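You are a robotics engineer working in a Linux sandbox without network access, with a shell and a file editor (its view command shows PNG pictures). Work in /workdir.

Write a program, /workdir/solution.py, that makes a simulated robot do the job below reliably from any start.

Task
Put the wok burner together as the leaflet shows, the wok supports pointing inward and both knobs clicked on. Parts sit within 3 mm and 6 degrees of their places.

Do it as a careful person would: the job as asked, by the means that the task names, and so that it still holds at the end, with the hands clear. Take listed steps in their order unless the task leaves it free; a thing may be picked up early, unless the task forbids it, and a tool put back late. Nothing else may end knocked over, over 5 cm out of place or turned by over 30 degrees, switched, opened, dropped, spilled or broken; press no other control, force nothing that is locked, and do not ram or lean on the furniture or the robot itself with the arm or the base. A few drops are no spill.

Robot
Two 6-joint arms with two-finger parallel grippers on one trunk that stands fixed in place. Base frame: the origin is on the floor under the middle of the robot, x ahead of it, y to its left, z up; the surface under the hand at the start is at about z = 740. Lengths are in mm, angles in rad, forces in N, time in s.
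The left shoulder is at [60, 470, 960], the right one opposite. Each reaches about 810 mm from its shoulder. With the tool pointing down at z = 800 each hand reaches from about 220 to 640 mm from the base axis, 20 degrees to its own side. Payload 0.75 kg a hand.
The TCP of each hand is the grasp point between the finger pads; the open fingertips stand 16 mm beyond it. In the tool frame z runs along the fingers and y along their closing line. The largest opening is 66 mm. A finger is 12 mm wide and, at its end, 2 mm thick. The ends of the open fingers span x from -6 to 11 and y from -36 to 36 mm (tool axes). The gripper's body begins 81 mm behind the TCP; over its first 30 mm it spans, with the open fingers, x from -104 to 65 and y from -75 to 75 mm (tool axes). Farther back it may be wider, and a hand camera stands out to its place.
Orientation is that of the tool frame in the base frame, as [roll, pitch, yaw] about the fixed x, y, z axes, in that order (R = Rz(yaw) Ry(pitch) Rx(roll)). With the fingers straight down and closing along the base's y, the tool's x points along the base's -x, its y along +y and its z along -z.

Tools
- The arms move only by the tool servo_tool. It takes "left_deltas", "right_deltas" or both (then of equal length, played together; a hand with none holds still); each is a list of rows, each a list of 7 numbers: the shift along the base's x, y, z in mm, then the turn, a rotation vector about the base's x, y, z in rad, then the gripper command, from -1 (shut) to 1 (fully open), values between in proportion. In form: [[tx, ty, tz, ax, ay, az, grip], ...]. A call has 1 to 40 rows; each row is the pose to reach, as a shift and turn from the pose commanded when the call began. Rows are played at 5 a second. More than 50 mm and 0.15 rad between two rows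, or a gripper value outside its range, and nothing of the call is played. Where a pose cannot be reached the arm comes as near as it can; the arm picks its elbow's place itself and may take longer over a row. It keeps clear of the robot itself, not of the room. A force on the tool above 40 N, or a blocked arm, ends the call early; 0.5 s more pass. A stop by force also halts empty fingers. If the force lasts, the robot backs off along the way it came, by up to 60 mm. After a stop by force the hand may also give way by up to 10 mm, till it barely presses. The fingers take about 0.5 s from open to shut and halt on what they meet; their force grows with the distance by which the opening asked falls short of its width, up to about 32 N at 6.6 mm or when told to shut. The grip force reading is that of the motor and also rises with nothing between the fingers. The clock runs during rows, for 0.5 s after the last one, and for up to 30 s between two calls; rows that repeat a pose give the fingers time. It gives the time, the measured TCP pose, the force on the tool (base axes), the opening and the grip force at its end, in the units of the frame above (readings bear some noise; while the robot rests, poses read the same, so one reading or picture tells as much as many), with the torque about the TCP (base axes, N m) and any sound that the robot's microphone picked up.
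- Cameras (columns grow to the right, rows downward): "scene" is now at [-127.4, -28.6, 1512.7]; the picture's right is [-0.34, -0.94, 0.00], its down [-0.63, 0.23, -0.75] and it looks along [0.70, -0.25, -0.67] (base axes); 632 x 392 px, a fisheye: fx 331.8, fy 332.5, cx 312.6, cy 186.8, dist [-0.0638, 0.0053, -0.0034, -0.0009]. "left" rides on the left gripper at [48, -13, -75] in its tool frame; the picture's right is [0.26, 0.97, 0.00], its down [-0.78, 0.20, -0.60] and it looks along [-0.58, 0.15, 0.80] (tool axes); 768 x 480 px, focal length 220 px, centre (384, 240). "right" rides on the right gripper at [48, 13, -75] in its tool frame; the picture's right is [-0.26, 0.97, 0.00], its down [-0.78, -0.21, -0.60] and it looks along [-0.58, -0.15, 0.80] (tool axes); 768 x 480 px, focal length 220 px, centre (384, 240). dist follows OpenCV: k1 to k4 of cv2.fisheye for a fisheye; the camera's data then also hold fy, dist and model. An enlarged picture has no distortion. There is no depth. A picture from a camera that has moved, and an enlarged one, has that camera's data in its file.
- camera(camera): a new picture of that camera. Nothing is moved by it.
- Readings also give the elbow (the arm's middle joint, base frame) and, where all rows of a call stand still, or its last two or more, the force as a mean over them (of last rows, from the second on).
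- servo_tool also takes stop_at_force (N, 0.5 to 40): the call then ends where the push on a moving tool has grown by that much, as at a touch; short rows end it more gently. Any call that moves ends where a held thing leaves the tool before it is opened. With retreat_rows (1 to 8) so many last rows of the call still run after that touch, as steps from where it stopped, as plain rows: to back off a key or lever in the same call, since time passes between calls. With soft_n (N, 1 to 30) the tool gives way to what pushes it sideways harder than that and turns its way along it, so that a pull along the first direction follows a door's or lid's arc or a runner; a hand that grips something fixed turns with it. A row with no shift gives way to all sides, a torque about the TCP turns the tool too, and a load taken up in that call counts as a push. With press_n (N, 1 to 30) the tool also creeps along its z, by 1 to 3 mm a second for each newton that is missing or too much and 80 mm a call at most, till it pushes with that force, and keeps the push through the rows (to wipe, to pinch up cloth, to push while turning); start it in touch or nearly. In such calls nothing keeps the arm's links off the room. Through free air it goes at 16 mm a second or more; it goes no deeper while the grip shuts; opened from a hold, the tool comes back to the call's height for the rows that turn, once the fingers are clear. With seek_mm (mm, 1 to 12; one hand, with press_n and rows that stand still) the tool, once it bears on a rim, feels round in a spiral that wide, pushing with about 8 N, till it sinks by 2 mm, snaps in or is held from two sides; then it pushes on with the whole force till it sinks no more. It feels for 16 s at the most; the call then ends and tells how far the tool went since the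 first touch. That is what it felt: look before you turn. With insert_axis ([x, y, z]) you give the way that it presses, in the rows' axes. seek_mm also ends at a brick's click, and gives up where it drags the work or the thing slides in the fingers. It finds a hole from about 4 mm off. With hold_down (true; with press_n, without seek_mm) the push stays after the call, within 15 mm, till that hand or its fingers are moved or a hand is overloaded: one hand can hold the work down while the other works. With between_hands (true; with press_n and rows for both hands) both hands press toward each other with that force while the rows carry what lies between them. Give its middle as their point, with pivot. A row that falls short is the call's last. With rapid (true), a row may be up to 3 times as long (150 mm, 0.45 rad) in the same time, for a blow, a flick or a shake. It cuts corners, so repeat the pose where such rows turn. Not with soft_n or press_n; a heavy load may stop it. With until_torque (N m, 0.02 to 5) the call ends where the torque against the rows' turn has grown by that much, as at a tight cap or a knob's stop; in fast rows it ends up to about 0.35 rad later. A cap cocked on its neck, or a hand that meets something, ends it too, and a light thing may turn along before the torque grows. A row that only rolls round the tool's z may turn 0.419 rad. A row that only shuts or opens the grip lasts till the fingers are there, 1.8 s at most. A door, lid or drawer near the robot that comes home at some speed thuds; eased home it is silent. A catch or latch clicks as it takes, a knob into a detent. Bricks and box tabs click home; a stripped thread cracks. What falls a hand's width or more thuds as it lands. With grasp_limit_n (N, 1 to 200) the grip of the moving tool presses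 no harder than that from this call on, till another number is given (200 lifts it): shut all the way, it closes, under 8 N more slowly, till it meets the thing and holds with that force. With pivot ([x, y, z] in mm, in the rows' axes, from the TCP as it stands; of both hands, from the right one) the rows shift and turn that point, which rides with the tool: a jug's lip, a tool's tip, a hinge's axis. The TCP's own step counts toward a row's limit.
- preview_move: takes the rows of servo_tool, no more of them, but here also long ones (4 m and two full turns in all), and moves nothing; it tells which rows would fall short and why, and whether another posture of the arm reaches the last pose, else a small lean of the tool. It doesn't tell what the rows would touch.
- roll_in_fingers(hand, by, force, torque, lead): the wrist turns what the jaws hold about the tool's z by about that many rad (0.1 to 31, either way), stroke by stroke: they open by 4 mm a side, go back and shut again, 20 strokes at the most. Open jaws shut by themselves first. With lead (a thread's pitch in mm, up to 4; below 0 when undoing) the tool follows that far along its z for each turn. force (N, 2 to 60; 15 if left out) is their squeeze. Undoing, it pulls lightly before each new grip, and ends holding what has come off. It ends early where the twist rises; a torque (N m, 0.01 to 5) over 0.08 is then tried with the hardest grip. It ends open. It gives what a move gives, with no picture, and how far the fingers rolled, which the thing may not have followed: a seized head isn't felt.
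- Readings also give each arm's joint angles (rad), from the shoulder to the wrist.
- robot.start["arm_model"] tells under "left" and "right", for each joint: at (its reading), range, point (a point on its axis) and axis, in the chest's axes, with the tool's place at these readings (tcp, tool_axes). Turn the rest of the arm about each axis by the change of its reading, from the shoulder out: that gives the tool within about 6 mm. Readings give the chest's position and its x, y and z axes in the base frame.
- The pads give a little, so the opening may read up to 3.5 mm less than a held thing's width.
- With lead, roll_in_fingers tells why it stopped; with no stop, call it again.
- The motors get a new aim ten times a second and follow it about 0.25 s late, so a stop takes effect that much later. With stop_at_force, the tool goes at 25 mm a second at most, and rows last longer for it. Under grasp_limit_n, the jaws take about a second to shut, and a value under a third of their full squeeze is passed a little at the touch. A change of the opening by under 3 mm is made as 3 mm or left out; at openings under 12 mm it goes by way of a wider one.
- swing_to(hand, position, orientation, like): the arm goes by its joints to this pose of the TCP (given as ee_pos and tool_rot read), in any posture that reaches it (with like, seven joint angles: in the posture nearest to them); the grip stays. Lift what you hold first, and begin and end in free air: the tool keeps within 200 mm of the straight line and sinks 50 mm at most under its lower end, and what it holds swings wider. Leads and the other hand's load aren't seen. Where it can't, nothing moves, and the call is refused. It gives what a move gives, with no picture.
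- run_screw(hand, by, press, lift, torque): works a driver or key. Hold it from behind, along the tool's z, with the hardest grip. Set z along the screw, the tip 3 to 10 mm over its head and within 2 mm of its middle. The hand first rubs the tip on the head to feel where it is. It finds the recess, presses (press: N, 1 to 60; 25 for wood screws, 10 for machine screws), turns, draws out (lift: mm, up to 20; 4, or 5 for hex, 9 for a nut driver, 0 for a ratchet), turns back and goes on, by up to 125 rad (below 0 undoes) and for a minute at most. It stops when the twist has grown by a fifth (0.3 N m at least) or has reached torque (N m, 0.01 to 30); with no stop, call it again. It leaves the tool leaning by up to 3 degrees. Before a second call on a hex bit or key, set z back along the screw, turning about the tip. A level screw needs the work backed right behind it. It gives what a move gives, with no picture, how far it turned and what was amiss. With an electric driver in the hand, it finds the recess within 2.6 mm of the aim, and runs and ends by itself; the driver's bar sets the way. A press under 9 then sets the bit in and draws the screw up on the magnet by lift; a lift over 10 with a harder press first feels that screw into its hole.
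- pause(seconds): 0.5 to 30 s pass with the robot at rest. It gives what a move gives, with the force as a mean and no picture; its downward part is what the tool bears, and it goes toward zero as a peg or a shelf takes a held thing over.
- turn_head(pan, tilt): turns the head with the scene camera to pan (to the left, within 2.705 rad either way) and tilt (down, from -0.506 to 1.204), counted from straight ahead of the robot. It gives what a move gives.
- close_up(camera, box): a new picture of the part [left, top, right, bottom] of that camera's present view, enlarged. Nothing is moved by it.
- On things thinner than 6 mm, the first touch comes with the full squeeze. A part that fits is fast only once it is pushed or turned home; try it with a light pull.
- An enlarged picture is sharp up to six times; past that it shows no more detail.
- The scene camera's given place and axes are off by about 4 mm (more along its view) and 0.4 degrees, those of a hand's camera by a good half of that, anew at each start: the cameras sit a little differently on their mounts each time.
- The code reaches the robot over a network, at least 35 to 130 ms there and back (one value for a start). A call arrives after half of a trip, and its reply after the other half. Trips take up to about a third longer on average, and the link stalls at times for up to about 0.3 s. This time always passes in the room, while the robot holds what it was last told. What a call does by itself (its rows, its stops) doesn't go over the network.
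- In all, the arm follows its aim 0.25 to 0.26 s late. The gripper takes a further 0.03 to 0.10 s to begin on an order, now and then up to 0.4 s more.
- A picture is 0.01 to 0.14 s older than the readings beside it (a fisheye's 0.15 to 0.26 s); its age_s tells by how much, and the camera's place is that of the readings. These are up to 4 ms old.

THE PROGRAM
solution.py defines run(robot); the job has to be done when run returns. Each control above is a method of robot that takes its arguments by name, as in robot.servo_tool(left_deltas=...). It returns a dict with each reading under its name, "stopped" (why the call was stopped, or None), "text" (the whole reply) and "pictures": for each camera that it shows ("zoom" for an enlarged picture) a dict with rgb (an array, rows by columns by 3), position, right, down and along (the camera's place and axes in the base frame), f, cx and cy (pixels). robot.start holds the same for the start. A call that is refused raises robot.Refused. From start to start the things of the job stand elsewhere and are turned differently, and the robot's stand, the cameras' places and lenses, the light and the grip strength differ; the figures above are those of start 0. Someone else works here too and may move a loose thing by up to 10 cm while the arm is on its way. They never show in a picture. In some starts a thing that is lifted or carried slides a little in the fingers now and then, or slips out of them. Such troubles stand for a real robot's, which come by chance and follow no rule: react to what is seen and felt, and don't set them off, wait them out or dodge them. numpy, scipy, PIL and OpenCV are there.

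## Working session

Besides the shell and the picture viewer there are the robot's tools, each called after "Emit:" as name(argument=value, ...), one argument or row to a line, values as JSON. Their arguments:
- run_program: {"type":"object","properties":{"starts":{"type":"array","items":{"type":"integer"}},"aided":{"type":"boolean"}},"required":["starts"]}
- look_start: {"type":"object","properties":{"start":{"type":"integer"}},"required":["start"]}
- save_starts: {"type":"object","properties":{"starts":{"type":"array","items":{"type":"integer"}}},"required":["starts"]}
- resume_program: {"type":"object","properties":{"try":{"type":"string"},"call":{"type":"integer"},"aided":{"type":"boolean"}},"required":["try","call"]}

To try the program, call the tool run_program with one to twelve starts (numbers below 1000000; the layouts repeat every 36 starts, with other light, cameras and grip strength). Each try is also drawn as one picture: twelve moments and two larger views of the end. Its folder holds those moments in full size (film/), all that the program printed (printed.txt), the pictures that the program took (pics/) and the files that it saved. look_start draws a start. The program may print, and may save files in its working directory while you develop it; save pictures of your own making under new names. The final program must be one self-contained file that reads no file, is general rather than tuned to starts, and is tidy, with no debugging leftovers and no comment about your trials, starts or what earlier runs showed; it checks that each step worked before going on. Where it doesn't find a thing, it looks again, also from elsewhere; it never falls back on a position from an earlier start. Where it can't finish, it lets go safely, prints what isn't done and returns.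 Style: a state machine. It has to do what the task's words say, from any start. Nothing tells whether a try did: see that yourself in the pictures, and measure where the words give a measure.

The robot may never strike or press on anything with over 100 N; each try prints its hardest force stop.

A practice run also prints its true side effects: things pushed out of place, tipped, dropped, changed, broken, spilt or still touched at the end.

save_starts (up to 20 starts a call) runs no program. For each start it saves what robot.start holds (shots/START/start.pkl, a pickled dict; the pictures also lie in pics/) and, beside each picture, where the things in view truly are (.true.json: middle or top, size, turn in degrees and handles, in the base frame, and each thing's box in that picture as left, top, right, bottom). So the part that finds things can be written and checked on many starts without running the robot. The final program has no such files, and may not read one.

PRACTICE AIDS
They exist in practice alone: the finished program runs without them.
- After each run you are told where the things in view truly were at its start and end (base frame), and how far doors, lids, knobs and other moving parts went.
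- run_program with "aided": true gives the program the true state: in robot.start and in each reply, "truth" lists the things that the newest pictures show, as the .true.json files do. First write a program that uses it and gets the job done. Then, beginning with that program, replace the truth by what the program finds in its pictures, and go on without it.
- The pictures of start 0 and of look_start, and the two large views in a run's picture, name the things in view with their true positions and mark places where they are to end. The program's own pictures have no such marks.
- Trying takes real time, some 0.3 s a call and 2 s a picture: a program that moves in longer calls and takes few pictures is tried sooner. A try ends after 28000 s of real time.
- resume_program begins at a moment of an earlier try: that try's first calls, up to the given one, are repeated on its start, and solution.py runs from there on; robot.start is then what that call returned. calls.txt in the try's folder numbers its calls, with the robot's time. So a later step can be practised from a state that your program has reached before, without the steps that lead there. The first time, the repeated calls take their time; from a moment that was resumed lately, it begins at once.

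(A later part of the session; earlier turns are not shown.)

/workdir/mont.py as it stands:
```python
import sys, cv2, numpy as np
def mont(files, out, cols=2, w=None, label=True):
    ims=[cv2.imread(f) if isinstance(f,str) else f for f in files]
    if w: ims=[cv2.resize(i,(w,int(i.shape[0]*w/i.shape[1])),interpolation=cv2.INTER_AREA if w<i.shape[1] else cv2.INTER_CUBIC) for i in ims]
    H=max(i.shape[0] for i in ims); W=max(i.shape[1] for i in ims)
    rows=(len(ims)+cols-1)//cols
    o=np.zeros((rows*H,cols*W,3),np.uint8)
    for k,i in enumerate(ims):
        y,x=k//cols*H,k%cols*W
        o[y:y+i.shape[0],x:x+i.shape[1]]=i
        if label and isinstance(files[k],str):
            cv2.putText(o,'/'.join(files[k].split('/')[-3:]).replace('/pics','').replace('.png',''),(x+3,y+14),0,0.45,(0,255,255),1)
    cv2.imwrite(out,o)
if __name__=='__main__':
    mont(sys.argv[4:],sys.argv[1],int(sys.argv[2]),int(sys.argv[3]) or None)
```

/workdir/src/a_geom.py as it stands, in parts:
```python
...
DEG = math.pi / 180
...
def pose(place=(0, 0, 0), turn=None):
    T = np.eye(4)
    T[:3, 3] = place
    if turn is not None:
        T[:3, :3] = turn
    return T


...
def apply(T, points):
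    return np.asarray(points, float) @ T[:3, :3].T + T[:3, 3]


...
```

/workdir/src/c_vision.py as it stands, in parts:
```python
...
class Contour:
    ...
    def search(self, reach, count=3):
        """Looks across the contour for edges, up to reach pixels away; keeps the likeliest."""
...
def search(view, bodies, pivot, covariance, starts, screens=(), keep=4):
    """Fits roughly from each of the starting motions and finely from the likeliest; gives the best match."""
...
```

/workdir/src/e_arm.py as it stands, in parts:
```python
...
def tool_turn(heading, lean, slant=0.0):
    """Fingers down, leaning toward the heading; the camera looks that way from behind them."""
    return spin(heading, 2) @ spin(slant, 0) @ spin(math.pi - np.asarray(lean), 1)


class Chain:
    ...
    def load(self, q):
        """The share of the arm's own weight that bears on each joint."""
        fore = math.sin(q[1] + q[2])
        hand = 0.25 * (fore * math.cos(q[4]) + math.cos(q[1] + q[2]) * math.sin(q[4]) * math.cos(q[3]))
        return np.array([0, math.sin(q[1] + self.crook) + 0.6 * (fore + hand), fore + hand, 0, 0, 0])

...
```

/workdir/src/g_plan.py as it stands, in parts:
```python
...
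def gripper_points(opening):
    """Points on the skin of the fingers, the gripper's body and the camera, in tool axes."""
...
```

```bash
cd /workdir; cat src/g_plan.py; cat devhooks.py truthscene.py dev.py tr.sh sub.py
```

```text
# ---------------------------------------------------------------- planning

HEADINGS = np.arange(36) * 10 * DEG
LEANS = np.arange(-20, 51, 5) * DEG
HOVER = 45.0          # how high above a grip the hand first looks


def gripper_points(opening):
    """Points on the skin of the fingers, the gripper's body and the camera, in tool axes."""
    points = []
    for z in (16, 11, 6, 0, -7, -15, -24, -34, -45, -56, -68):
        share = min((16 - z) / 61, 1.0)
        back, front, thick = -2 - 12 * share, 9.5 + 13 * share + 9 * (z < -40), 2 + 22 * share
        points += [(x, side * (opening / 2 + y), z) for side in (-1, 1) for y in (0, thick / 2, thick)
                   for x in np.linspace(back, front, 3)]
    points += [(x, y, -81) for x in np.linspace(-104, 65, 12) for y in np.linspace(-75, 75, 11)]
    points += [(x, y, -68) for x in (40, 55, 70) for y in np.linspace(-36, 36, 5)]
    points += [(x, y, z) for x in (-104, 70) for y in (-75, -25, 25, 75) for z in (-111, -150)]
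    points += [(x, y, z) for x in (-45, 45) for y in (-45, 45) for z in (-190, -240)]
    return np.array(points)


class Relief:
    """The heights of the table and of what stands on it."""

    def __init__(self, things, cell=2.0, corner=(100, -800), size=(900, 1500), margins=(2, 6, 10)):
        self.cell, self.corner = cell, np.array(corner, float)
        heights = np.full((int(size[0] / cell), int(size[1] / cell)), TABLE, np.float32)
        for thing in things:
            reach = max(thing.kind.radius, thing.kind.height) + 10
            low, high = self.cells(thing.pose[:2, 3] + [[-reach], [reach]], heights.shape)
            patch = heights[low[0]:high[0], low[1]:high[1]]
            patch[:] = np.maximum(patch, self.tops(thing, tuple(low), tuple(high)))
        discs = [cv2.getStructuringElement(cv2.MORPH_ELLIPSE, (2 * int(m / cell) + 1,) * 2) for m in margins]
        self.layers = [cv2.dilate(heights, disc) for disc in discs]

    def cells(self, places, shape):
        return np.clip(np.rint((places - self.corner) / self.cell).astype(int), 0, np.array(shape) - 1)

    def tops(self, thing, low, high):
        key = thing.pose.tobytes(), self.cell, low, high
        if thing.drawn[0] != key:
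            xy = np.moveaxis(np.mgrid[low[0]:high[0], low[1]:high[1]], 0, -1) * self.cell + self.corner
            eye, back = thing.pose[:3, 3] + UP * 1e5, inv(thing.pose)
            feet = np.c_[xy.reshape(-1, 2), np.full(xy.size // 2, TABLE)]
            hits = np.minimum(thing.kind.shape.first_hit(apply(back, eye), apply(back, feet)), 1)
            thing.drawn = key, (eye[2] + hits * (TABLE - eye[2])).reshape(xy.shape[:2])
        return thing.drawn[1]

    def headroom(self, points):
        """For each margin, how far the lowest of each row of points stays above everything."""
        i, j = np.moveaxis(self.cells(points[..., :2], self.layers[0].shape), -1, 0)
        return [(points[..., 2] - layer[i, j]).min(-1) for layer in self.layers]


def spread_points(poses, points):
    return points @ np.swapaxes(poses[..., :3, :3], -1, -2) + poses[..., None, :3, 3]


@functools.lru_cache(maxsize=None)
def grasps(kind):
    """Tool poses in the part's frame, by lean (and side, for a wall) and heading, and their own costs."""
    sides = (-1, 1) if kind.wall else (0,)
    side, lean, heading = (a.reshape(-1, len(HEADINGS)) for a in np.meshgrid(sides, LEANS, HEADINGS, indexing="ij"))
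    G = np.tile(np.eye(4), side.shape + (1, 1))
    G[..., :3, :3] = tool_turn(heading, lean, -side * kind.slant)
    G[..., :3, 3] = (spin(heading, 2)[..., 1] * (side * kind.wall)[..., None] + UP * kind.hold
                     - G[..., :3, :3] @ kind.grip_point)
    cost = ((lean - 10 * DEG) / (28 * DEG)) ** 2
    if kind.turns:
        own = Relief([Thing(kind, upright(0, 0, TABLE))], 1.0, (-100, -100), (200, 200), (1, 3))
        touch, near = own.headroom(spread_points(G, gripper_points(kind.width + 8)) + UP * TABLE)
        cost = np.where(touch > 0.5, cost + 0.7 * (near < 0.5), np.inf)
    return G, cost


def toil(arm, poses, relief, opening):
    """The cost of having the tool at each pose, and of getting there from above."""
    cost = np.maximum(arm.chain.strain(poses), arm.chain.strain(shifted(poses, UP * 70)))
    fine = np.isfinite(cost)
    touch, near, wide = relief.headroom(spread_points(poses[fine], gripper_points(opening)))
    cost[fine] += np.where(touch > 2, 1.5 * (near < 2) + 0.5 * (wide < 2), np.inf)
    return cost


def openings(kind):
    """How wide the fingers are to take the part, and to let it go."""
    return (kind.width + 12,) * 2 if kind.wall else (kind.width + 20, kind.width + 7)


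def taking_costs(arm, kind, T, relief):
    G, cost = grasps(kind)
    return cost + toil(arm, T @ G, relief, openings(kind)[0])


def putting_costs(arm, kind, T, relief):
    """For each grasp, the least cost of putting the part at T in any turn that looks the same."""
    cost = toil(arm, T @ grasps(kind)[0], relief, openings(kind)[1])
    repeats = kind.turns or len(HEADINGS)
    return np.tile(cost.reshape(len(cost), repeats, -1).min(1), repeats)


@dataclasses.dataclass
class Plan:
    cost: float
    arm: Arm
    part: Thing
    grasp: np.ndarray             # the tool's pose in the part's frame
    seat: int = None              # where the part goes: onto this seat, or else
    spot: np.ndarray = None       # to this pose on the table, to be taken anew


def cheapest(kind, costs):
    index = np.unravel_index(costs.argmin(), costs.shape)
    return float(costs[index]), grasps(kind)[0][index]


def direct_plans(arms, part, seats, relief):
    kind, plans = part.kind, []
    for arm in arms:
        taking = taking_costs(arm, kind, part.pose, relief)
        for number, seat in seats.items():
            cost, grasp = cheapest(kind, taking + putting_costs(arm, kind, seat, relief))
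            plans.append(Plan(cost, arm, part, grasp, number))
    return plans


def free_spots(kind, frame, relief):
    """Places on the table beside the frame with room for the part, the nearest to the robot's middle first."""
    radius = kind.radius + 25
    disc = [(r * math.cos(a), r * math.sin(a), 0.5) for r in np.arange(0, radius, 8) for a in np.arange(0, 6.28, 8 / radius)]
    spots = np.array([frame.pose @ pose((x, y, 0)) for x in range(-140, 141, 35) for y in range(-420, 421, 35)])
    spots = spots[relief.headroom(spread_points(spots, np.array(disc)))[2] > 0]
    return sorted(spots, key=lambda T: math.hypot(T[0, 3] - 250, T[1, 3]))


def relay_plan(arms, part, seats, frame, relief):
    """The best way to set the part down where, and so turned that, a hand can then bring it to a seat."""
    kind, (G, own) = part.kind, grasps(part.kind)
    taking = [taking_costs(arm, kind, part.pose, relief) for arm in arms]
    seating = [own + np.min([putting_costs(arm, kind, S, relief) for S in seats.values()], 0) for arm in arms]
    best = Plan(np.inf, arms[0], part, G[0, 0])
    spots = free_spots(kind, frame, relief)
    for spot in spots[:24] + spots[24::4]:
        there = [toil(arm, spot @ G, relief, openings(kind)[0]) for arm in arms]
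        for k, yaw in enumerate(HEADINGS):
            turned = [np.roll(cost, -k, axis=1) for cost in there]
            onward = min((a + b).min() for a, b in zip(turned, seating))
            for arm, a, b in zip(arms, taking, turned):
                cost, grasp = cheapest(kind, a + (b if kind.turns else b.min(1, keepdims=True)))
                if cost + onward < best.cost:
                    best = Plan(cost + onward, arm, part, grasp, spot=spot @ upright(0, 0, 0, yaw))
    return best


def easiest_turn(arm, kind, T, grasp, relief, opening):
    """Of the part's poses that look like T, the one that suits the hand best, and its cost."""
    count = kind.turns or 72
    options = np.array([T @ upright(0, 0, 0, k * 2 * math.pi / count) for k in range(count)])
    costs = toil(arm, options @ grasp, relief, opening)
    return options[costs.argmin()], float(costs.min())


def route(arm, goal, relief, points):
    """Joint positions that lead up, across and down to the goal, with the points (tool axes) kept clear."""
    start, best = arm.tool, None
    for height in max(start[2, 3], goal[2, 3]) + np.array([0, 20, 40, 65, 90, 130]):
        up, down = (arm.line(T, shifted(T, UP * (height - T[2, 3]))) for T in (start, goal))
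        a, b = up[-1], down[-1]
        for tucked in (0.0, 0.25, 0.5):
            via = (a + b) / 2 + tucked * np.array([0, -1, 1, 0, 0, 0])
            shares = np.linspace(0, 1, int(np.abs(b - a).max() / 0.03) + 3)[:, None]
            path = np.vstack([a + (via - a) * shares, via + (b - via) * shares])
            poses = np.array([arm.chain.forward(q + arm.errors) for q in path])
            room = relief.headroom(spread_points(poses, points))[2].min()
            if best is None or room > best[0] + 3:
                best = room, up + [via] + down[::-1]
            if room > 14:
                return best[1]
    trace("route room", best[0])  # dev
    return best[1]


# ---- dev hooks
import os, time, pickle
np.set_printoptions(precision=1, suppress=True, linewidth=200)
_T0 = time.time(); _N = [0, 1]
def trace(*a):
    with open('trace.txt', 'a') as f:
        print(*[('%.2f' % x if isinstance(x, float) else x) for x in a], file=f)
def show(tag, view, bodies, screens=()):
    im = np.clip(view.image * 170, 0, 255).astype(np.uint8)[:, :, ::-1].copy()
    c = Contour(view, bodies, screens, True).search(4)
    if len(c.points):
        ok = agreement(c.offsets, c.merits, np.zeros(len(c.points)), 1.5)[1]
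        for p, r, w in zip(c.pixels, c.rims, ok):
            cv2.circle(im, (int(p[0] * 16), int(p[1] * 16)), 12, ((0, 255, 0) if r else (255, 255, 0)) if w > 0.3 else (255, 0, 255), -1, cv2.LINE_AA, 4)
    os.makedirs('v', exist_ok=True); _N[0] += 1
    cv2.imwrite('v/%03d_%s.jpg' % (_N[0], tag), im, [cv2.IMWRITE_JPEG_QUALITY, 88])
    with open('trace.txt', 'r+') as f:
        s = f.read(); f.seek(len(s) - 1); f.write(' #%d\n' % _N[0])

_LOG = {'moves': [], 'fits': []}
def trace_reply(arm, reply):
    arm.last = reply
    extra = [l for l in reply["text"].splitlines() if not l.startswith(("left_", "right_", "chest", "head", "t:", "left joints allow", "right joints allow"))]
    if extra: trace("!!", *extra)
def log_move(arm, start, aim, rows):
    import sys
    _LOG['moves'].append(dict(side=arm.side, start=start, aim=aim, end=arm.joints, cmd=arm.command, way=arm.way, burden=arm.burden, trim=arm.trim, rows=rows, by=[sys._getframe(k).f_code.co_name for k in (2, 3, 4)]))
def _name(shape):
    return next((k.name for k in (FRAME, LEAFLET, *STEPS) if k.shape is shape), None) or float(np.abs(shape.edges[:, 1]).min() * 2)
def log_fit(tag, view, bodies, screens, **more):
    _LOG['fits'].append(dict(tag=tag, n=_N[0] + 1, meta=view.meta, pose=view.pose, bodies=[(_name(s), T) for s, T in bodies], screens=[(_name(s), T) for s, T in screens], **more))
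    if tag == 'placed': flush_logs()
def flush_logs():
    pickle.dump(_LOG, open('log.pkl', 'wb'))


class Scene:
    def __init__(self, robot):
        self.robot = robot; self.parts = []; self.stale = False
    things = property(lambda self: [self.frame, self.leaflet, self.room, *self.parts])
    def seated(self, kind): return [p for p in self.parts if p.kind is kind and p.seat is not None]
    def loose(self, kind): return [p for p in self.parts if p.kind is kind and p.seat is None]
    def survey(self):
        r = self.robot.turn_head(pan=-0.1, tilt=0.88); r = self.robot.camera(camera='scene'); v = View(r['pictures']['scene'], (1, 1, 1))
        v = View(r['pictures']['scene'], table_colour(v, (450, -70), 250))
        for y in (-480, -200, 80, 360):
            self.robot.close_up(camera='scene', box=enlargement(v, [(x, y + d, z) for x in (190, 820) for d in (-250, 250) for z in (740, 800)]))
        T = max((scan(v, FRAME.shape, [upright(x, y, 740)], 36, 6) for x in (406, 456, 506) for y in (-145, -95, -45, 5, 55)), key=lambda t: t[1])[0]
        self.frame = Thing(FRAME, upright(round((T[0, 3] - 6.5) / 50) * 50 + 6.5, round((T[1, 3] - 5) / 50) * 50 + 5, 740)); self.leaflet = Thing(LEAFLET, self.frame.pose @ pose((260, 0, 0)))
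        self.room = Thing(SURROUNDINGS, self.frame.pose); self.stale = True; self.update(self.robot.start['truth'] + r['truth'])
    def update(self, truth=None):
        if not self.stale: return
        self.stale = False; truth = truth or self.robot.camera(camera='scene')['truth']
        NAMES = {'enamel drip pan': PAN, 'burner head': HEAD, 'small flame cap': SMALL_CAP, 'large flame cap': LARGE_CAP, 'wind ring': RING, 'wok support': SUPPORT, 'red valve knob': RED_KNOB, 'black valve knob': BLACK_KNOB}
        for t in truth:
            k = NAMES.get(t['name'])
            if k is None or t['foot_top_z'][0] > 745: continue
            T = upright(t['centre'][0], t['centre'][1], 740, math.radians(t['yaw'])) @ pose((24.5 * (k is SUPPORT), 0, 0))
            near = [p for p in self.loose(k) if norm(p.pose[:2, 3] - T[:2, 3]) < 10]
            if near: near[0].seen = True
            else: self.parts.append(Thing(k, T)); self.parts[-1].seen = True
        for k in STEPS:
            if len(self.loose(k)) + len(self.seated(k)) > k.count: self.parts = [p for p in self.parts if p.kind is not k or p.seat is not None or p.seen]
        for p in self.parts: p.seen = False
import glob, pickle, json, time, sys
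for f in sorted(glob.glob('/workdir/src/[a-y]_*.py')): exec(compile(open(f).read(),f,'exec'))
from mont import mont
np.set_printoptions(precision=2,suppress=True,linewidth=200)
def loadpic(f):
    d=json.load(open(f.replace('.png','.json'))); d['rgb']=cv2.imread(f)[:,:,::-1].copy(); return d
def guess_white(rgb):
    a=rgb[::4,::4].reshape(-1,3).astype(float)+1
    m=(a[:,2]/a[:,0]>0.6)&(a[:,2]/a[:,0]<1.15)&(a.sum(1)>180)
    return np.median(a[m],0)
def mkview(p): 
    v=View(p,guess_white(p['rgb'][:p['rgb'].shape[0]//2])); v.rgb=p['rgb']; return v
def draw(view,bodies,screens=(),k=1,creases=True,crop=None,reach=None):
    im=np.clip(view.image*170,0,255).astype(np.uint8)[:,:,::-1].copy()
    o=np.zeros(2)
    if crop is not None: im=im[crop[1]:crop[3],crop[0]:crop[2]]; o=np.array(crop[:2])
    im=cv2.resize(im,None,fx=k,fy=k,interpolation=cv2.INTER_CUBIC)
    c=Contour(view,bodies,screens,creases)
    ok=np.ones(len(c.points))
    if reach: c.search(reach); ok=agreement(c.offsets,c.merits,np.zeros(len(ok)),1.5)[1]
    for p,r,w in zip(c.pixels,c.rims,ok):
        q=((p-o+0.5)*k-0.5)*16
        cv2.circle(im,(int(q[0]),int(q[1])),12,((0,255,0) if r else (255,255,0)) if w>0.3 else (255,0,255),-1,cv2.LINE_AA,4)
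    return im
def loadlog(run):
    L=pickle.load(open(f'/workdir/runs/{run}/log.pkl','rb'))
    for l in L:
        if 'pic' in l: l['pic']['rgb']=cv2.imdecode(l['pic']['rgb'],1)
    return L
NAMES={'enamel drip pan':PAN,'burner head':HEAD,'small flame cap':SMALL_CAP,'large flame cap':LARGE_CAP,'wind ring':RING,'wok support':SUPPORT,'red valve knob':RED_KNOB,'black valve knob':BLACK_KNOB}
def truething(t):
    T=upright(t['centre'][0],t['centre'][1],740,math.radians(t['yaw'])); k=NAMES[t['name']]
    return Thing(k,T@pose((24.5,0,0)) if k is SUPPORT else T)
def truths(st):
    out={}
    for c in ('scene','left','right'):
        d=json.load(open(f'/workdir/shots/{st}/pics/000_{c}.true.json'))
        for t in (d if isinstance(d,list) else d['things']): out[t['name'],tuple(t['centre'])]=t
    return list(out.values())
KINDS={k.name:k for k in (FRAME,LEAFLET,*STEPS)}
def shp(n): return KINDS[n].shape if isinstance(n,str) else finger_shape(n,1.0)
def loadfits(run):
    L=pickle.load(open(f'/workdir/runs/{run}/log.pkl','rb')); idx={}
    for f in glob.glob(f'/workdir/runs/{run}/pics/*.json'):
        d=json.load(open(f)); idx[tuple(d['position']),d['f'],d['cx'],d['cy']]=f[:-4]+'png'
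    for l in L['fits']:
        m=l['meta'][0]; l['file']=idx.get((tuple(m['position']),m['f'],m['cx'],m['cy'])); l['run']=run
    return L
def fitview(l):
    v=View(loadpic(l['file']),l['meta'][1]); v.image/=np.clip(np.percentile(v.image[::6,::6].mean(2),85),0.45,1.1); v.pose=l['pose']
    return v,[(shp(n),T) for n,T in l['bodies']],[(shp(n),T) for n,T in l['screens']]
#!/bin/bash
# compact trace: one line per part
for r in "$@"; do echo; echo -n "#### $r"; grep -v -E "assembly|  frame|  head" runs/$r/trace.txt | sed -E 's/ +/ /g; s/\[ /[/g; s/ \]/]/g' | awk '
/^==/{printf "\n%s", $0; next}
/^calibrate/{printf " %s", $3; next}
/^look/{printf " L%s", $2; if($2<0.5) printf "%s",$NF; next}
/^at grasp/{next}
/^ hold/{printf " h%s", $2; if($2<0.5) printf "%s",$NF; next}
/^carry/{printf " c%s", $3; next}
/^line up/{printf " ^%s,%s,%s", $3,$4,$5; next}
/^lower /{printf " v%s", $5; next}
{printf " | %s", substr($0,1,220)}' | tr -d '[]' | sed 's/ spot None//; s/ 0\./ ./g; s/L0\./L./g; s/h0\./h./g'; done; echo
def sub(f,a,b,n=1):
    s=open(f).read(); assert a in s,(f,a); open(f,'w').write(s.replace(a,b,n))
def between(f,a,b,new):
    s=open(f).read(); i=s.index(a); j=s.index(b,i+1) if b else len(s); open(f,'w').write(s[:i]+new+s[j:])
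```

```bash
cd /workdir; cat src/i_task.py; cat t5.py t7.py
```

```text
# ---------------------------------------------------------------- the job

def seats_of(kind, frame, head):
    """Where the parts of a kind belong, in order of their numbers."""
    if kind is LARGE_CAP:
        return [head @ pose(UP * 38.9)]
    if kind is SMALL_CAP:
        return [head @ upright(0, 0, 38.9, k * math.pi / 3) @ pose((PIN_CIRCLE, 0, 0)) for k in range(6)]
    if kind is SUPPORT:
        return [frame @ upright(0, 0, PEG_FOOT, k * math.pi / 2) @ upright(POST, POST, 0, math.pi / 4) for k in range(4)]
    return [frame @ {PAN: upright(0, 0, RAIL_TOP), RING: upright(0, 0, RAIL_TOP),
                     HEAD: upright(0, 0, RAIL_TOP + 3, math.pi / 2),
                     RED_KNOB: upright(STEM_X, STEM_Y, VALVE_TOP), BLACK_KNOB: upright(STEM_X, -STEM_Y, VALVE_TOP)}[kind]]


def misfit(kind, seat, T):
    """How a part at T misses its seat: aside (mm), above (mm), by tilt and by turn (rad)."""
    D = inv(seat) @ T
    turn = wrap(yaw_of(D), 2 * math.pi / kind.turns) if kind.turns else 0.0
    return norm(D[:2, 3]), D[2, 3], angle_between(D[:3, 2], UP), abs(turn)


def aligned(kind, seat, T):
    """The seat, turned as nearly like T as the part's symmetry allows."""
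    yaw = yaw_of(inv(seat) @ T)
    return seat @ upright(0, 0, 0, yaw - (wrap(yaw, 2 * math.pi / kind.turns) if kind.turns else 0.0))


class Builder:
    """The state machine: each state is a method that returns the next one."""

    def __init__(self, robot):
        self.robot = robot
        self.arms = [Arm(robot, side) for side in SIDES]
        self.cameras = {arm: HandCamera(arm) for arm in self.arms}
        self.scene = Scene(robot)
        self.plan = None
        self.grasp = None                 # the tool's pose in the frame of the part that it holds
        self.misses = 0                   # how often the held part has failed to go on
        self.failures = collections.Counter()

    # ------------------------------------------------------------ shorthands

    @property
    def arm(self):
        return self.plan.arm

    @property
    def camera(self):
        return self.cameras[self.plan.arm]

    @property
    def part(self):
        return self.plan.part

    @property
    def kind(self):
        return self.plan.part.kind

    @property
    def held(self):
        """Where the held part is."""
        return self.arm.tool @ inv(self.grasp)

    def seats(self, kind):
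        head = self.scene.seated(HEAD)
        return seats_of(kind, self.scene.frame.pose, head[0].pose if head else None)

    def free_seats(self, kind):
        taken = {part.seat for part in self.scene.seated(kind)}
        return {number: seat for number, seat in enumerate(self.seats(kind)) if number not in taken}

    def relief(self, without=None):
        return Relief([thing for thing in self.scene.things if thing is not without])

    def screens(self, thing, *others):
        """What may hide part of a thing."""
        return [other.body for other in self.scene.things if other not in (thing, self.scene.leaflet, self.scene.room, *others)
                and norm(other.middle - thing.middle) < other.kind.radius + thing.kind.radius + 60]

    # ------------------------------------------------------------ motions

    def travel(self, arm, goal):
        for other in self.arms:
            if other is not arm:
                self.park(other)
        points, carried = gripper_points(max(arm.opening, arm.gap)), None
        if self.grasp is not None and arm is self.arm:
            carried = self.part
            points = np.vstack([points, apply(inv(self.grasp), self.kind.shape.edges[::4, :3])])
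        arm.follow(route(arm, goal, self.relief(carried), points), 36.0 if carried is None else 26.0)

    def park(self, arm):
        if not arm.parked:
            arm.follow(route(arm, arm.home, self.relief(), gripper_points(arm.gap)))
            arm.parked = True

    # ------------------------------------------------------------ states

    def begin(self):
        for arm in self.arms:
            arm.swing_home()
        self.scene.survey()
        return self.calibrate

    def calibrate(self):
        """Each hand looks at the frame from two sides, to learn how its readings err."""
        frame = self.scene.frame
        for arm, camera in self.cameras.items():
            away = frame.middle - arm.chain.shoulder
            heading, far = math.atan2(away[1], away[0]), norm(away[:2])
            for swerve in (-0.4, 0.4):
                place = arm.chain.shoulder + spin(heading, 2)[:, 0] * min(far - 90, 590)
                self.travel(arm, pose((*place[:2], TABLE + 190), tool_turn(heading + swerve, 15 * DEG)))
                if swerve < 0:
                    camera.adjust(frame.middle)
                view = camera.take()
                quality = camera.locate(view, frame, FIXED, self.screens(frame), 48, np.arange(-9, 10, 3) * DEG)
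                quality = camera.locate(view, frame, FIXED, self.screens(frame))
                trace("calibrate", arm.side, quality, arm.errors * 1e3, (camera.mount - camera.given)[:3, 3])  # dev
                show("calibrate", view, [frame.body], [camera.fingers])  # dev
        return self.choose

    def choose(self):
        """Takes stock, and plans the next step of the leaflet."""
        self.plan = self.grasp = None
        for arm in self.arms:
            self.park(arm)
        self.scene.update()
        kind = next((kind for kind in STEPS if self.free_seats(kind)), None)
        if kind is None:
            return self.finish
        if self.failures[kind] > 2 + kind.count:
            return self.finish
        seats, loose = self.free_seats(kind), self.scene.loose(kind)
        reliefs = {part: self.relief(part) for part in loose}
        plans = [plan for part in loose for plan in direct_plans(self.arms, part, seats, reliefs[part])]
        bests = [min((plan for plan in plans if plan.seat == number), key=lambda plan: plan.cost) for number in seats]
        plan = max(bests, key=lambda plan: plan.cost if plan.cost < EASY else -plan.cost)
        if plan.cost >= EASY:
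            for part in loose:
                relay = relay_plan(self.arms, part, seats, self.scene.frame, reliefs[part])
                relay.cost += 2.0
                plan = min(plan, relay, key=lambda plan: plan.cost)
        if not np.isfinite(plan.cost):
            return self.finish
        self.plan = plan
        trace("==", kind.name, plan.arm.side, plan.part.pose[:2, 3], "seat", plan.seat, "spot", None if plan.spot is None else plan.spot[:2, 3], "lean", math.degrees(angle_between(-plan.grasp[:3, 2], UP)), "cost", plan.cost)  # dev
        return self.approach

    def approach(self):
        """Comes down on the part in two stages, looking at it before each."""
        arm, camera, part, grasp = self.arm, self.camera, self.part, self.plan.grasp
        way_in = self.way_in(part.pose @ grasp)
        arm.opening = openings(part.kind)[0]
        self.travel(arm, shifted(part.pose @ grasp, way_in * HOVER))
        for span, yaws, height in ((20, (-0.12, 0, 0.12), self.kind.height - self.kind.hold + 20 - self.kind.pad), (0, (0,), 0)):
            view = camera.take(part.bounds(span + 8))
            before = part.pose  # dev
            quality = camera.locate(view, part, spread(3 if span else 0.3, 0.2, 0.1, 5 if span else 0.5),
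                                    self.screens(part), span, yaws if part.kind.turns else (0,))
            trace("look", quality, (part.pose - before)[:3, 3], (arm.tool - part.pose @ grasp)[:3, 3], arm.errors * 1e3)  # dev
            show("look", view, [part.body], [camera.fingers])  # dev
            if not quality:
                self.failures[part.kind] += 1
                self.scene.stale = True
                return self.choose
            arm.glide(shifted(part.pose @ grasp, way_in * (height + 2)))
        for _ in range(3):
            goal = part.pose @ grasp
            if norm(apply(arm.tool, part.kind.grip_point) - apply(goal, part.kind.grip_point)) < 1.8:
                break
            arm.nudge(goal, free=True)
        trace("at grasp", (inv(goal) @ arm.tool)[:3, 3])  # dev
        return self.grip

    def way_in(self, tool):
        """The direction from a grip back along the surface that is gripped."""
        return unit(UP - tool[:3, 1] * tool[2, 1]) if self.kind.slant else UP

    def grip(self):
        arm, part, kind = self.arm, self.part, self.kind
        arm.fingers(0)
        if not self.pinches():
            return self.drop_out
        self.grasp = inv(part.pose) @ arm.tool
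        self.grasp = self.grasp @ pose((0, apply(inv(self.grasp), apply(self.plan.grasp, kind.grip_point))[1], 0))
        arm.bear(kind.weight, apply(inv(self.grasp), UP * kind.height / 2))
        arm.glide(shifted(arm.tool, UP * 30))
        if not self.check_hold(self.camera.take(Thing(kind, self.held).bounds(10))):
            return self.drop_out
        self.misses = 0
        return self.carry

    def pinches(self):
        """Whether the fingers are about as far apart as the part is wide."""
        return max(self.kind.width - 7, 0.7) < self.arm.gap < self.kind.width + 4

    def check_hold(self, view):
        """Measures anew how the part lies in the fingers; false if it is no longer there."""
        screens = [thing.body for thing in self.scene.things if thing.seat is not None or thing is self.scene.frame]
        grasp, quality = self.camera.measure(view, self.kind, self.grasp, screens)
        change = self.grasp @ inv(grasp)  # dev
        trace("  hold", quality, "gap", self.arm.gap, change[:3, 3], np.degrees(rotvec(change)))  # dev
        if quality > 0.4:
            self.grasp = grasp
        show("hold", view, [(self.kind.shape, self.held)] + ([t.body for t in self.scene.seated(HEAD)] if self.kind in (SMALL_CAP, LARGE_CAP) else [self.scene.frame.body]), [self.camera.fingers] + screens)  # dev
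        return self.pinches()

    def drop_out(self):
        trace("DROP OUT gap", self.arm.gap)  # dev
        self.failures[self.kind] += 1
        self.let_go()
        self.scene.stale = True
        return self.choose

    def carry(self):
        plan, kind = self.plan, self.kind
        target = plan.spot if plan.seat is None else self.seats(kind)[plan.seat]
        if plan.seat is not None or not kind.turns:
            target, cost = easiest_turn(self.arm, kind, target, self.grasp, self.relief(self.part), openings(kind)[1])
            trace("carry cost", cost)  # dev
        if plan.seat is None:
            plan.spot = target
            self.travel(self.arm, shifted(target, UP * 25) @ self.grasp)
            return self.set_down
        self.travel(self.arm, shifted(target, UP * (kind.entry + 18)) @ self.grasp)
        view = self.camera.take()
        self.look_at_assembly(view, 12)
        show("wide", view, [self.scene.frame.body], [self.camera.fingers, (kind.shape, self.held)] + self.screens(self.scene.frame, self.part))  # dev
        return self.line_up

    def set_down(self):
        arm, spot = self.arm, self.plan.spot
        arm.glide(shifted(spot, UP * 8) @ self.grasp, 8.0)
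        arm.nudge(shifted(spot, UP * -2) @ self.grasp)
        trace("set down", (inv(spot) @ self.held)[:3, 3])  # dev
        self.part.pose = spot
        self.let_go()
        return self.choose

    def let_go(self):
        arm = self.arm
        arm.fingers(openings(self.kind)[1])
        arm.bear(0.0)
        self.grasp = None
        arm.glide(shifted(arm.tool, self.way_in(arm.tool) * HOVER))

    def look_at_assembly(self, view, span=0.0):
        """Brings the arm's errors, and the head's pose if caps go on, up to date."""
        camera, frame = self.camera, self.scene.frame
        held = [] if self.grasp is None else [(self.kind.shape, self.held)]
        quality = camera.locate(view, frame, FIXED, self.screens(frame, self.part) + held, span)
        if self.kind in (LARGE_CAP, SMALL_CAP):
            head = self.scene.seated(HEAD)[0]
            yaws = np.arange(-28, 29, 4) * DEG if span else (0,)
            trace("  frame", quality)  # dev
            quality = camera.locate(view, head, spread(0.4, 0.2, 0.4, 4), self.screens(head, self.part, frame) + held,
                                    min(span, 3), yaws)
            for cap in self.scene.seated(LARGE_CAP) + self.scene.seated(SMALL_CAP):
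                cap.pose = self.seats(cap.kind)[cap.seat]
            trace("  head", (inv(frame.pose) @ head.pose)[:3, 3], np.degrees(rotvec(inv(frame.pose) @ head.pose)))  # dev
        trace("  assembly", quality, self.arm.errors * 1e3)  # dev
        return quality

    @property
    def seat(self):
        """The pose at which the held part is to end."""
        return aligned(self.kind, self.seats(self.kind)[self.plan.seat], self.held)

    def sight(self):
        """Looks at the held part and its seat in one picture; false if the part is gone."""
        kind = self.kind
        view = self.camera.take(np.vstack([Thing(kind, self.held).bounds(8), Thing(kind, self.seat).bounds(20)]))
        self.look_at_assembly(view)
        return self.check_hold(view)

    def line_up(self):
        """Brings the part right over its seat, by eye."""
        kind = self.kind
        for _ in range(6):
            if not self.sight():
                return self.drop_out
            aside, height, tilt, turn = misfit(kind, self.seat, self.held)
            trace("line up", (inv(self.seat) @ self.held)[:3, 3], "tilt", tilt / DEG, "turn", turn / DEG)  # dev
            if aside < 1.7 and height < kind.entry + 7 and max(tilt, turn) < 2 * DEG:
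                break
            self.arm.nudge(self.seat @ pose(UP * (kind.entry + 4)) @ self.grasp, 3.0, height > kind.entry + 1)
        return self.lower

    def lower(self):
        """Lowers the part in short steps, so that it bears only lightly on whatever stops it."""
        arm, kind, seat = self.arm, self.kind, self.seat
        spiral = 0.7 * math.sqrt(max(self.misses - 1, 0)) * spin(2.4 * self.misses, 2)[:, 0]
        height, stalls = kind.entry, 0
        while height > 1.5 and stalls < 2:
            aim = max(height - (7 if height > kind.entry - 10 else 12), -3)
            arm.nudge(seat @ pose(spiral + UP * aim) @ self.grasp)
            now = misfit(kind, seat, self.held)[1]
            trace("lower", aim, (inv(seat) @ self.held)[:3, 3])  # dev
            height, stalls = min(now, height), 0 if now < height - 2.5 else stalls + 1
        if not self.sight():
            return self.drop_out
        aside, height, tilt, _ = misfit(kind, self.seat, self.held)
        trace("lowered", (inv(self.seat) @ self.held)[:3, 3], "tilt", tilt / DEG)  # dev
        if kind in KNOBS and height < kind.entry - 3 and aside < 2:
            return self.press
        if height < kind.entry - 7 and aside < 2.5:
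            return self.release
        self.misses += 1
        arm.glide(shifted(arm.tool, UP * (kind.entry + 6 - height)), 4.0)
        return self.line_up if self.misses < 8 else self.release

    def press(self):
        arm = self.arm
        arm.heard = ""
        for k in range(6):  # dev
            arm.push(-UP * 5, self.held[:3, 3])  # dev
            trace("push", (inv(self.seat) @ self.held)[:3, 3], arm.last["%s_force" % arm.side])  # dev
            if "click" in arm.heard: break  # dev
        self.sight()  # dev
        trace("pressed", (inv(self.seat) @ self.held)[:3, 3])  # dev
        arm.push(UP * 5 * (k + 1), self.held[:3, 3])  # dev
        return self.release

    def release(self):
        part, camera = self.part, self.camera
        part.pose = self.seat
        self.let_go()
        self.look_at_assembly(camera.take())
        view = camera.take(part.bounds(12))
        self.look_at_assembly(view)
        part.pose = aligned(part.kind, self.seats(part.kind)[self.plan.seat], part.pose)
        log_fit("placed", view, [part.body], [camera.fingers] + self.screens(part), pivot=part.middle)  # dev
        match = fit(view, [part.body], part.middle, spread(1, 2, 1.5, 4), (4, 2.5, 1.2, 0.8), [camera.fingers] + self.screens(part))
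        part.pose, part.seat = match.motion @ part.pose, self.plan.seat
        seat = aligned(part.kind, self.seats(part.kind)[part.seat], part.pose)
        trace("placed", match.quality, (inv(seat) @ part.pose)[:3, 3], np.degrees(rotvec(inv(seat) @ part.pose)))  # dev
        show("placed", view, [part.body], [camera.fingers] + self.screens(part))  # dev
        return self.choose

    def back_off(self):
        """After a move that was cut short: up and away, and then on with what the hand still holds."""
        for arm in self.arms:
            if not arm.parked:
                if arm.flipped:
                    arm.swing_home()
                else:
                    arm.glide(shifted(arm.tool, UP * 40))
        self.failures[self.kind] += 1
        if self.failures[self.kind] > 3 + self.kind.count:
            return None
        if self.grasp is None:
            self.scene.stale = True
            return self.choose
        return self.carry if self.pinches() else self.drop_out

    def finish(self):
        for arm in self.arms:
            self.park(arm)
        for kind in STEPS:
            missing = kind.count - len(self.scene.seated(kind))
            if missing:
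                print(f"not done: {missing} x {kind.name}")
        return None


EASY = 4.5
FIXED = spread(0.05, 0.05, 0.02, 0.02)


def run(robot):
    builder = Builder(robot)
    state = builder.begin
    while state:
        try:
            state = state()
        except Blocked as why:
            trace("BLOCKED", state.__name__, str(why))  # dev
            state = builder.back_off if state != builder.back_off else None
    flush_logs()  # dev
from dev import *
FR={0:(456,-95),1:(406,-145),2:(406,-145),3:(506,-45),4:(406,-45),5:(406,-95),6:(456,-95),7:(456,-95),8:(456,5),9:(506,5),10:(456,-95),11:(506,-45),12:(456,5),13:(506,-95),14:(406,-45),15:(456,-145),16:(506,-95),17:(406,-145),18:(406,-145),19:(406,-45)}
class R: pass
for st in range(20):
    r=R(); r.start=pickle.load(open(f'shots/{st}/start.pkl','rb')); arms=[Arm(r,s) for s in SIDES]; t0=time.time()
    tr=truths(st); parts=[truething(t) for t in tr if t['name'] in NAMES]; F=upright(*FR[st],740)
    for t in tr:
        if 'frame' in t['name']: F=upright(t['centre'][0]+16.5,t['centre'][1],740)
    fixed=[Thing(FRAME,F),Thing(LEAFLET,F@upright(260,0,0))]
    H=F@upright(0,0,28,math.pi/2)
    seats={PAN:[F@upright(0,0,25)],HEAD:[H],LARGE_CAP:[H@upright(0,0,38)],SMALL_CAP:[H@upright(0,0,38,k*math.pi/3)@pose((46,0,0)) for k in range(6)],RING:[F@upright(0,0,25)],
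      SUPPORT:[F@upright(0,0,71.3,(k+.5)*math.pi/2)@pose((127.3,0,0)) for k in range(4)],RED_KNOB:[F@upright(-124,34,33)],BLACK_KNOB:[F@upright(-124,-34,33)]}
    line=[]
    for kind in STEPS:
        while True:
            opts=[]
            for p in parts:
                if p.kind is kind and p.seat is None:
                    rel=Relief(fixed+[q for q in parts if q is not p])
                    for a in arms:
                        tk=taking_costs(a,kind,p.pose,rel)
                        for i,S in enumerate(seats[kind]):
                            if any(q.kind is kind and q.seat==i for q in parts): continue
                            c=tk+putting_costs(a,kind,S,rel); j=np.unravel_index(c.argmin(),c.shape); opts.append((c.min(),p,a,i,j,tk.min()))
            if not opts: break
            c,p,a,i,j,tk=min(opts,key=lambda o:o[0])
            line.append('%s%s%.0f:%.1f'%(kind.name.split()[-1][0].upper() if kind not in(LARGE_CAP,) else 'L',a.side[0],math.degrees(LEANS[j[0]%len(LEANS)]),c)+('(%.1f)'%min(o[5] for o in opts if o[1] is p) if c>99 else ''))
            p.pose,p.seat=seats[kind][i],i
    print(st,F[:2,3].round(),' '.join(line),'%.0fs'%(time.time()-t0),flush=True)
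from dev import *
class R: pass
r=R(); r.start=pickle.load(open('shots/9/start.pkl','rb')); arms=[Arm(r,s) for s in SIDES]
G,own=grasps(SUPPORT)
for Fy,arm,k in ((5,arms[1],3),(-95,arms[0],0),(-145,arms[0],0)):
    F=upright(506.5,Fy,740); S=seats_of(SUPPORT,F,None)[k]
    rel=Relief([Thing(FRAME,F),Thing(LEAFLET,F@upright(260,0,0)),Thing(RING,F@upright(0,0,25))])
    P=S@G; st=np.maximum(arm.chain.strain(P),arm.chain.strain(shifted(P,UP*70))); t=toil(arm,P,rel,37)
    print(Fy,arm.side,'world heading = col*10 +',round(math.degrees(yaw_of(S))))
    for i in range(7,len(LEANS)):
        print('%3.0f '%math.degrees(LEANS[i])+''.join(('.' if not np.isfinite(st[i,j]) else 'x' if not np.isfinite(t[i,j]) else 'o' if not np.isfinite(own[i,j]) else str(min(9,int(t[i,j]+own[i,j])))) for j in range(36)),'  own ',''.join('o' if not np.isfinite(own[i,j]) else '-' for j in range(36)))
```

View /workdir/start0/pics/000_scene.png

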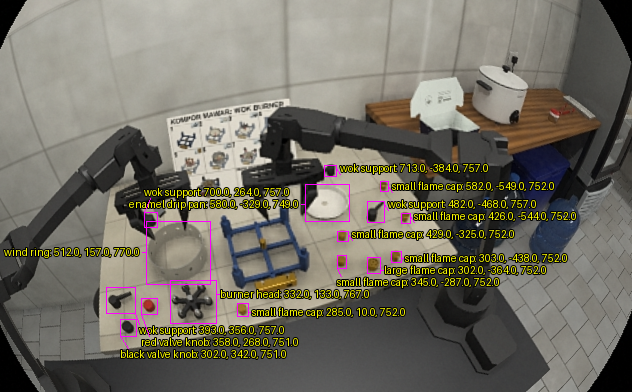

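```bash
cd /workdir; cat exp2.py; cat runs/013_start4/printed.txt | cut -c1-260 | head -30; cat runs/013_start4/trace.txt 2>/dev/null | cut -c1-300 | head -20
```

```text
def run(robot):
    import re
    arms = [Arm(robot, s) for s in SIDES]; log = []
    for a in arms: a.swing_home()
    arm = arms[1]
    arm.follow([arm.solve(pose((350, -150, 950), tool_turn(0.5, 0)))])
    O = arm.chain.forward(arm.command)
    def row(T): return [*(T[:3, 3] - O[:3, 3]).tolist(), *rotvec(T @ inv(O)).tolist(), 0.4]
    for y in (0, -200, -470):
        for heading, lean in ((0, 0), (0, 20), (90, 0), (90, 20), (45, 15), (140, 20), (-60, 10)):
            for z in (760, 790, 830):
                R = tool_turn(heading * DEG, lean * DEG)
                xs = list(range(330, 150, -10))
                r = robot.preview_move(right_deltas=[row(pose((330, y, 950), R))] + [row(pose((x, y, z), R)) for x in xs])
                log.append((y, heading, lean, z, xs, r['text']))
    pickle.dump(log, open('log.pkl', 'wb'))
```

View /workdir/runs/012_start4/pics/004_scene.png

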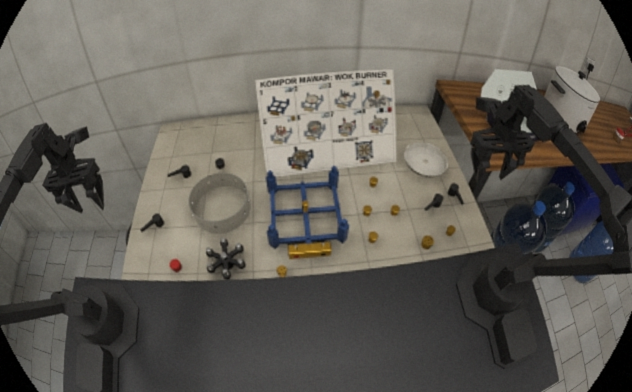

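```bash
cd /workdir; cat > t8.py <<'E'
from dev import *
import re
L=pickle.load(open('runs/013_start4/log.pkl','rb'))
print(L[0][5][:900])
rows=[]
for y,h,l,z,xs,t in L:
    rows.append((y,h,l,z,t))
print([r[4][:400] for r in rows if r[0]==-470 and r[1]==0 and r[2]==20][1])
E
python3 t8.py
```

```text
right hand would fall short: row 12, 13, 14, 15, 16, 17, 18, 19 (row 12: the arm would meet the robot's body; short by 6.0 mm and 0.0 rad; no clear posture reaches the last pose from here)
right hand would fall short: row 10, 11, 12, 13, 14, 15, 16, 17, 18, 19 (row 10: the arm would meet the robot's body; short by 6.0 mm and 0.0 rad; no clear posture reaches the last pose from here)
```

```bash
cd /workdir; cat > t8.py <<'E'
from dev import *
import re
L=pickle.load(open('runs/013_start4/log.pkl','rb'))
D={}
for y,h,l,z,xs,t in L:
    m=re.search(r'row (\d+): ([^;]*); short by ([\d.]+)',t)
    D[y,h,l,z]=xs[int(m.group(1))-2]+float(m.group(3)) if m else 0
pts=gripper_points(46)
def pred(y,h,l,z,X0,Z0,R0,Z1):
    for x in np.arange(330,150,-1.):
        p=apply(pose((x,y,z),tool_turn(h*DEG,l*DEG)),pts)
        if ((p[:,0]<X0)&(p[:,2]<Z0)).any() or ((np.hypot(p[:,0]-60,p[:,1]+470)<R0)&(p[:,2]<Z1)).any(): return x
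    return 150
keys=[k for k in D if k[0]==0]
for X0 in (180,184,188):
  for Z0 in (845,850,855,862,870):
    e=np.array([pred(*k,X0,Z0,0,0)-D[k] for k in keys]); print(X0,Z0,e.round().astype(int),e.min().round(),e.mean().round(1))
keys=[k for k in D if k[0]==-470]
print([D[k] for k in keys])
for R0 in (120,128,135):
  for Z1 in (870,885,900):
    e=np.array([pred(*k,184,855,R0,Z1)-D[k] for k in keys]); print(R0,Z1,e.round().astype(int),e.min().round(),e.mean().round(1))
E
python3 t8.py
```

```text
180 845 [ 13   6   3  16  47   5   0 -11  -9   0  15  -8  36  16  -1  -8 -13  -7  26   3  -4] -13.0 6.0
180 850 [ 13   6   5  16  47  10   0 -11  -6   0  15  -5  45  16   4   3 -13  -6  26   3  -4] -13.0 7.8
180 855 [ 13   6   7  16  47  10   0 -11  -3   0  15  -5  45  43   4  14 -13  -6  26   3   1] -13.0 10.1
180 862 [ 13  44   7  16  47  29   0 -11  -3   0  15   2  45  43  10  36 -13  -5  32  35   6] -13.0 16.6
180 870 [ 13  44   9  16  47  74   0 -11   1   0  15   2  45  43  22  47 -13  -4  32  35  16] -13.0 20.6
184 845 [17 10  7 20 51  9  4 -7 -5  4 19 -4 40 20  3 -4 -9 -3 30  7  0] -9.0 10.0
184 850 [17 10  9 20 51 14  4 -7 -2  4 19 -1 49 20  8  7 -9 -2 30  7  0] -9.0 11.8
184 855 [17 10 11 20 51 14  4 -7  1  4 19 -1 49 47  8 18 -9 -2 30  7  5] -9.0 14.1
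184 862 [17 48 11 20 51 33  4 -7  1  4 19  6 49 47 14 40 -9 -1 36 39 10] -9.0 20.6
184 870 [17 48 13 20 51 78  4 -7  5  4 19  6 49 47 26 51 -9  0 36 39 20] -9.0 24.6
188 845 [21 14 11 24 55 13  8 -3 -1  8 23  0 44 24  7  0 -5  1 34 11  4] -5.0 14.0
188 850 [21 14 13 24 55 18  8 -3  2  8 23  3 53 24 12 11 -5  2 34 11  4] -5.0 15.8
188 855 [21 14 15 24 55 18  8 -3  5  8 23  3 53 51 12 22 -5  2 34 11  9] -5.0 18.1
188 862 [21 52 15 24 55 37  8 -3  5  8 23 10 53 51 18 44 -5  3 40 43 14] -5.0 24.6
188 870 [21 52 17 24 55 82  8 -3  9  8 23 10 53 51 30 55 -5  4 40 43 24] -5.0 28.6
[238.0, 231.0, 207.0, 268.0, 256.0, 251.0, 254.0, 245.0, 230.0, 254.0, 248.0, 235.0, 256.0, 249.0, 238.0, 224.0, 221.0, 213.0, 257.0, 250.0, 236.0]
120 870 [ 15  18  -5  19  17  18   4 -15  -7   4  10 -11  49  47   4  44  -9  -4  30  30   3] -15.0 12.4
120 885 [15 18  2 26 25 18  4  9 -4  4 10 -9 49 51 22 57  5 -4 30 30  4] -9.0 17.2
120 900 [15 18 42 26 25 18  4  9 -4  4 10 11 50 51 54 57 47 -4 30 32 44] -4.0 25.7
128 870 [ 19  26  -1  21  21  26   8 -11   0   8  11  -3  52  51  12  52  -9  -3  34  38  11] -11.0 17.3
128 885 [19 26 10 34 33 26  8 17  4  8 14 -1 52 59 30 65 14 -3 34 38 12] -3.0 23.8
128 900 [19 26 50 34 33 26  8 17  4  8 14 19 58 59 62 65 55 -3 35 41 52] -3.0 32.5
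135 870 [26 33  6 28 28 33 15 -4  7 15 18  4 59 58 19 60 -3  5 41 45 18] -4.0 24.3
135 885 [26 33 17 41 40 33 15 24 11 15 21  6 59 66 38 72 22  5 41 45 20] 5.0 31.0
135 900 [26 33 57 41 40 33 15 24 11 15 21 27 65 66 69 72 63  5 42 48 59] 5.0 39.6
```

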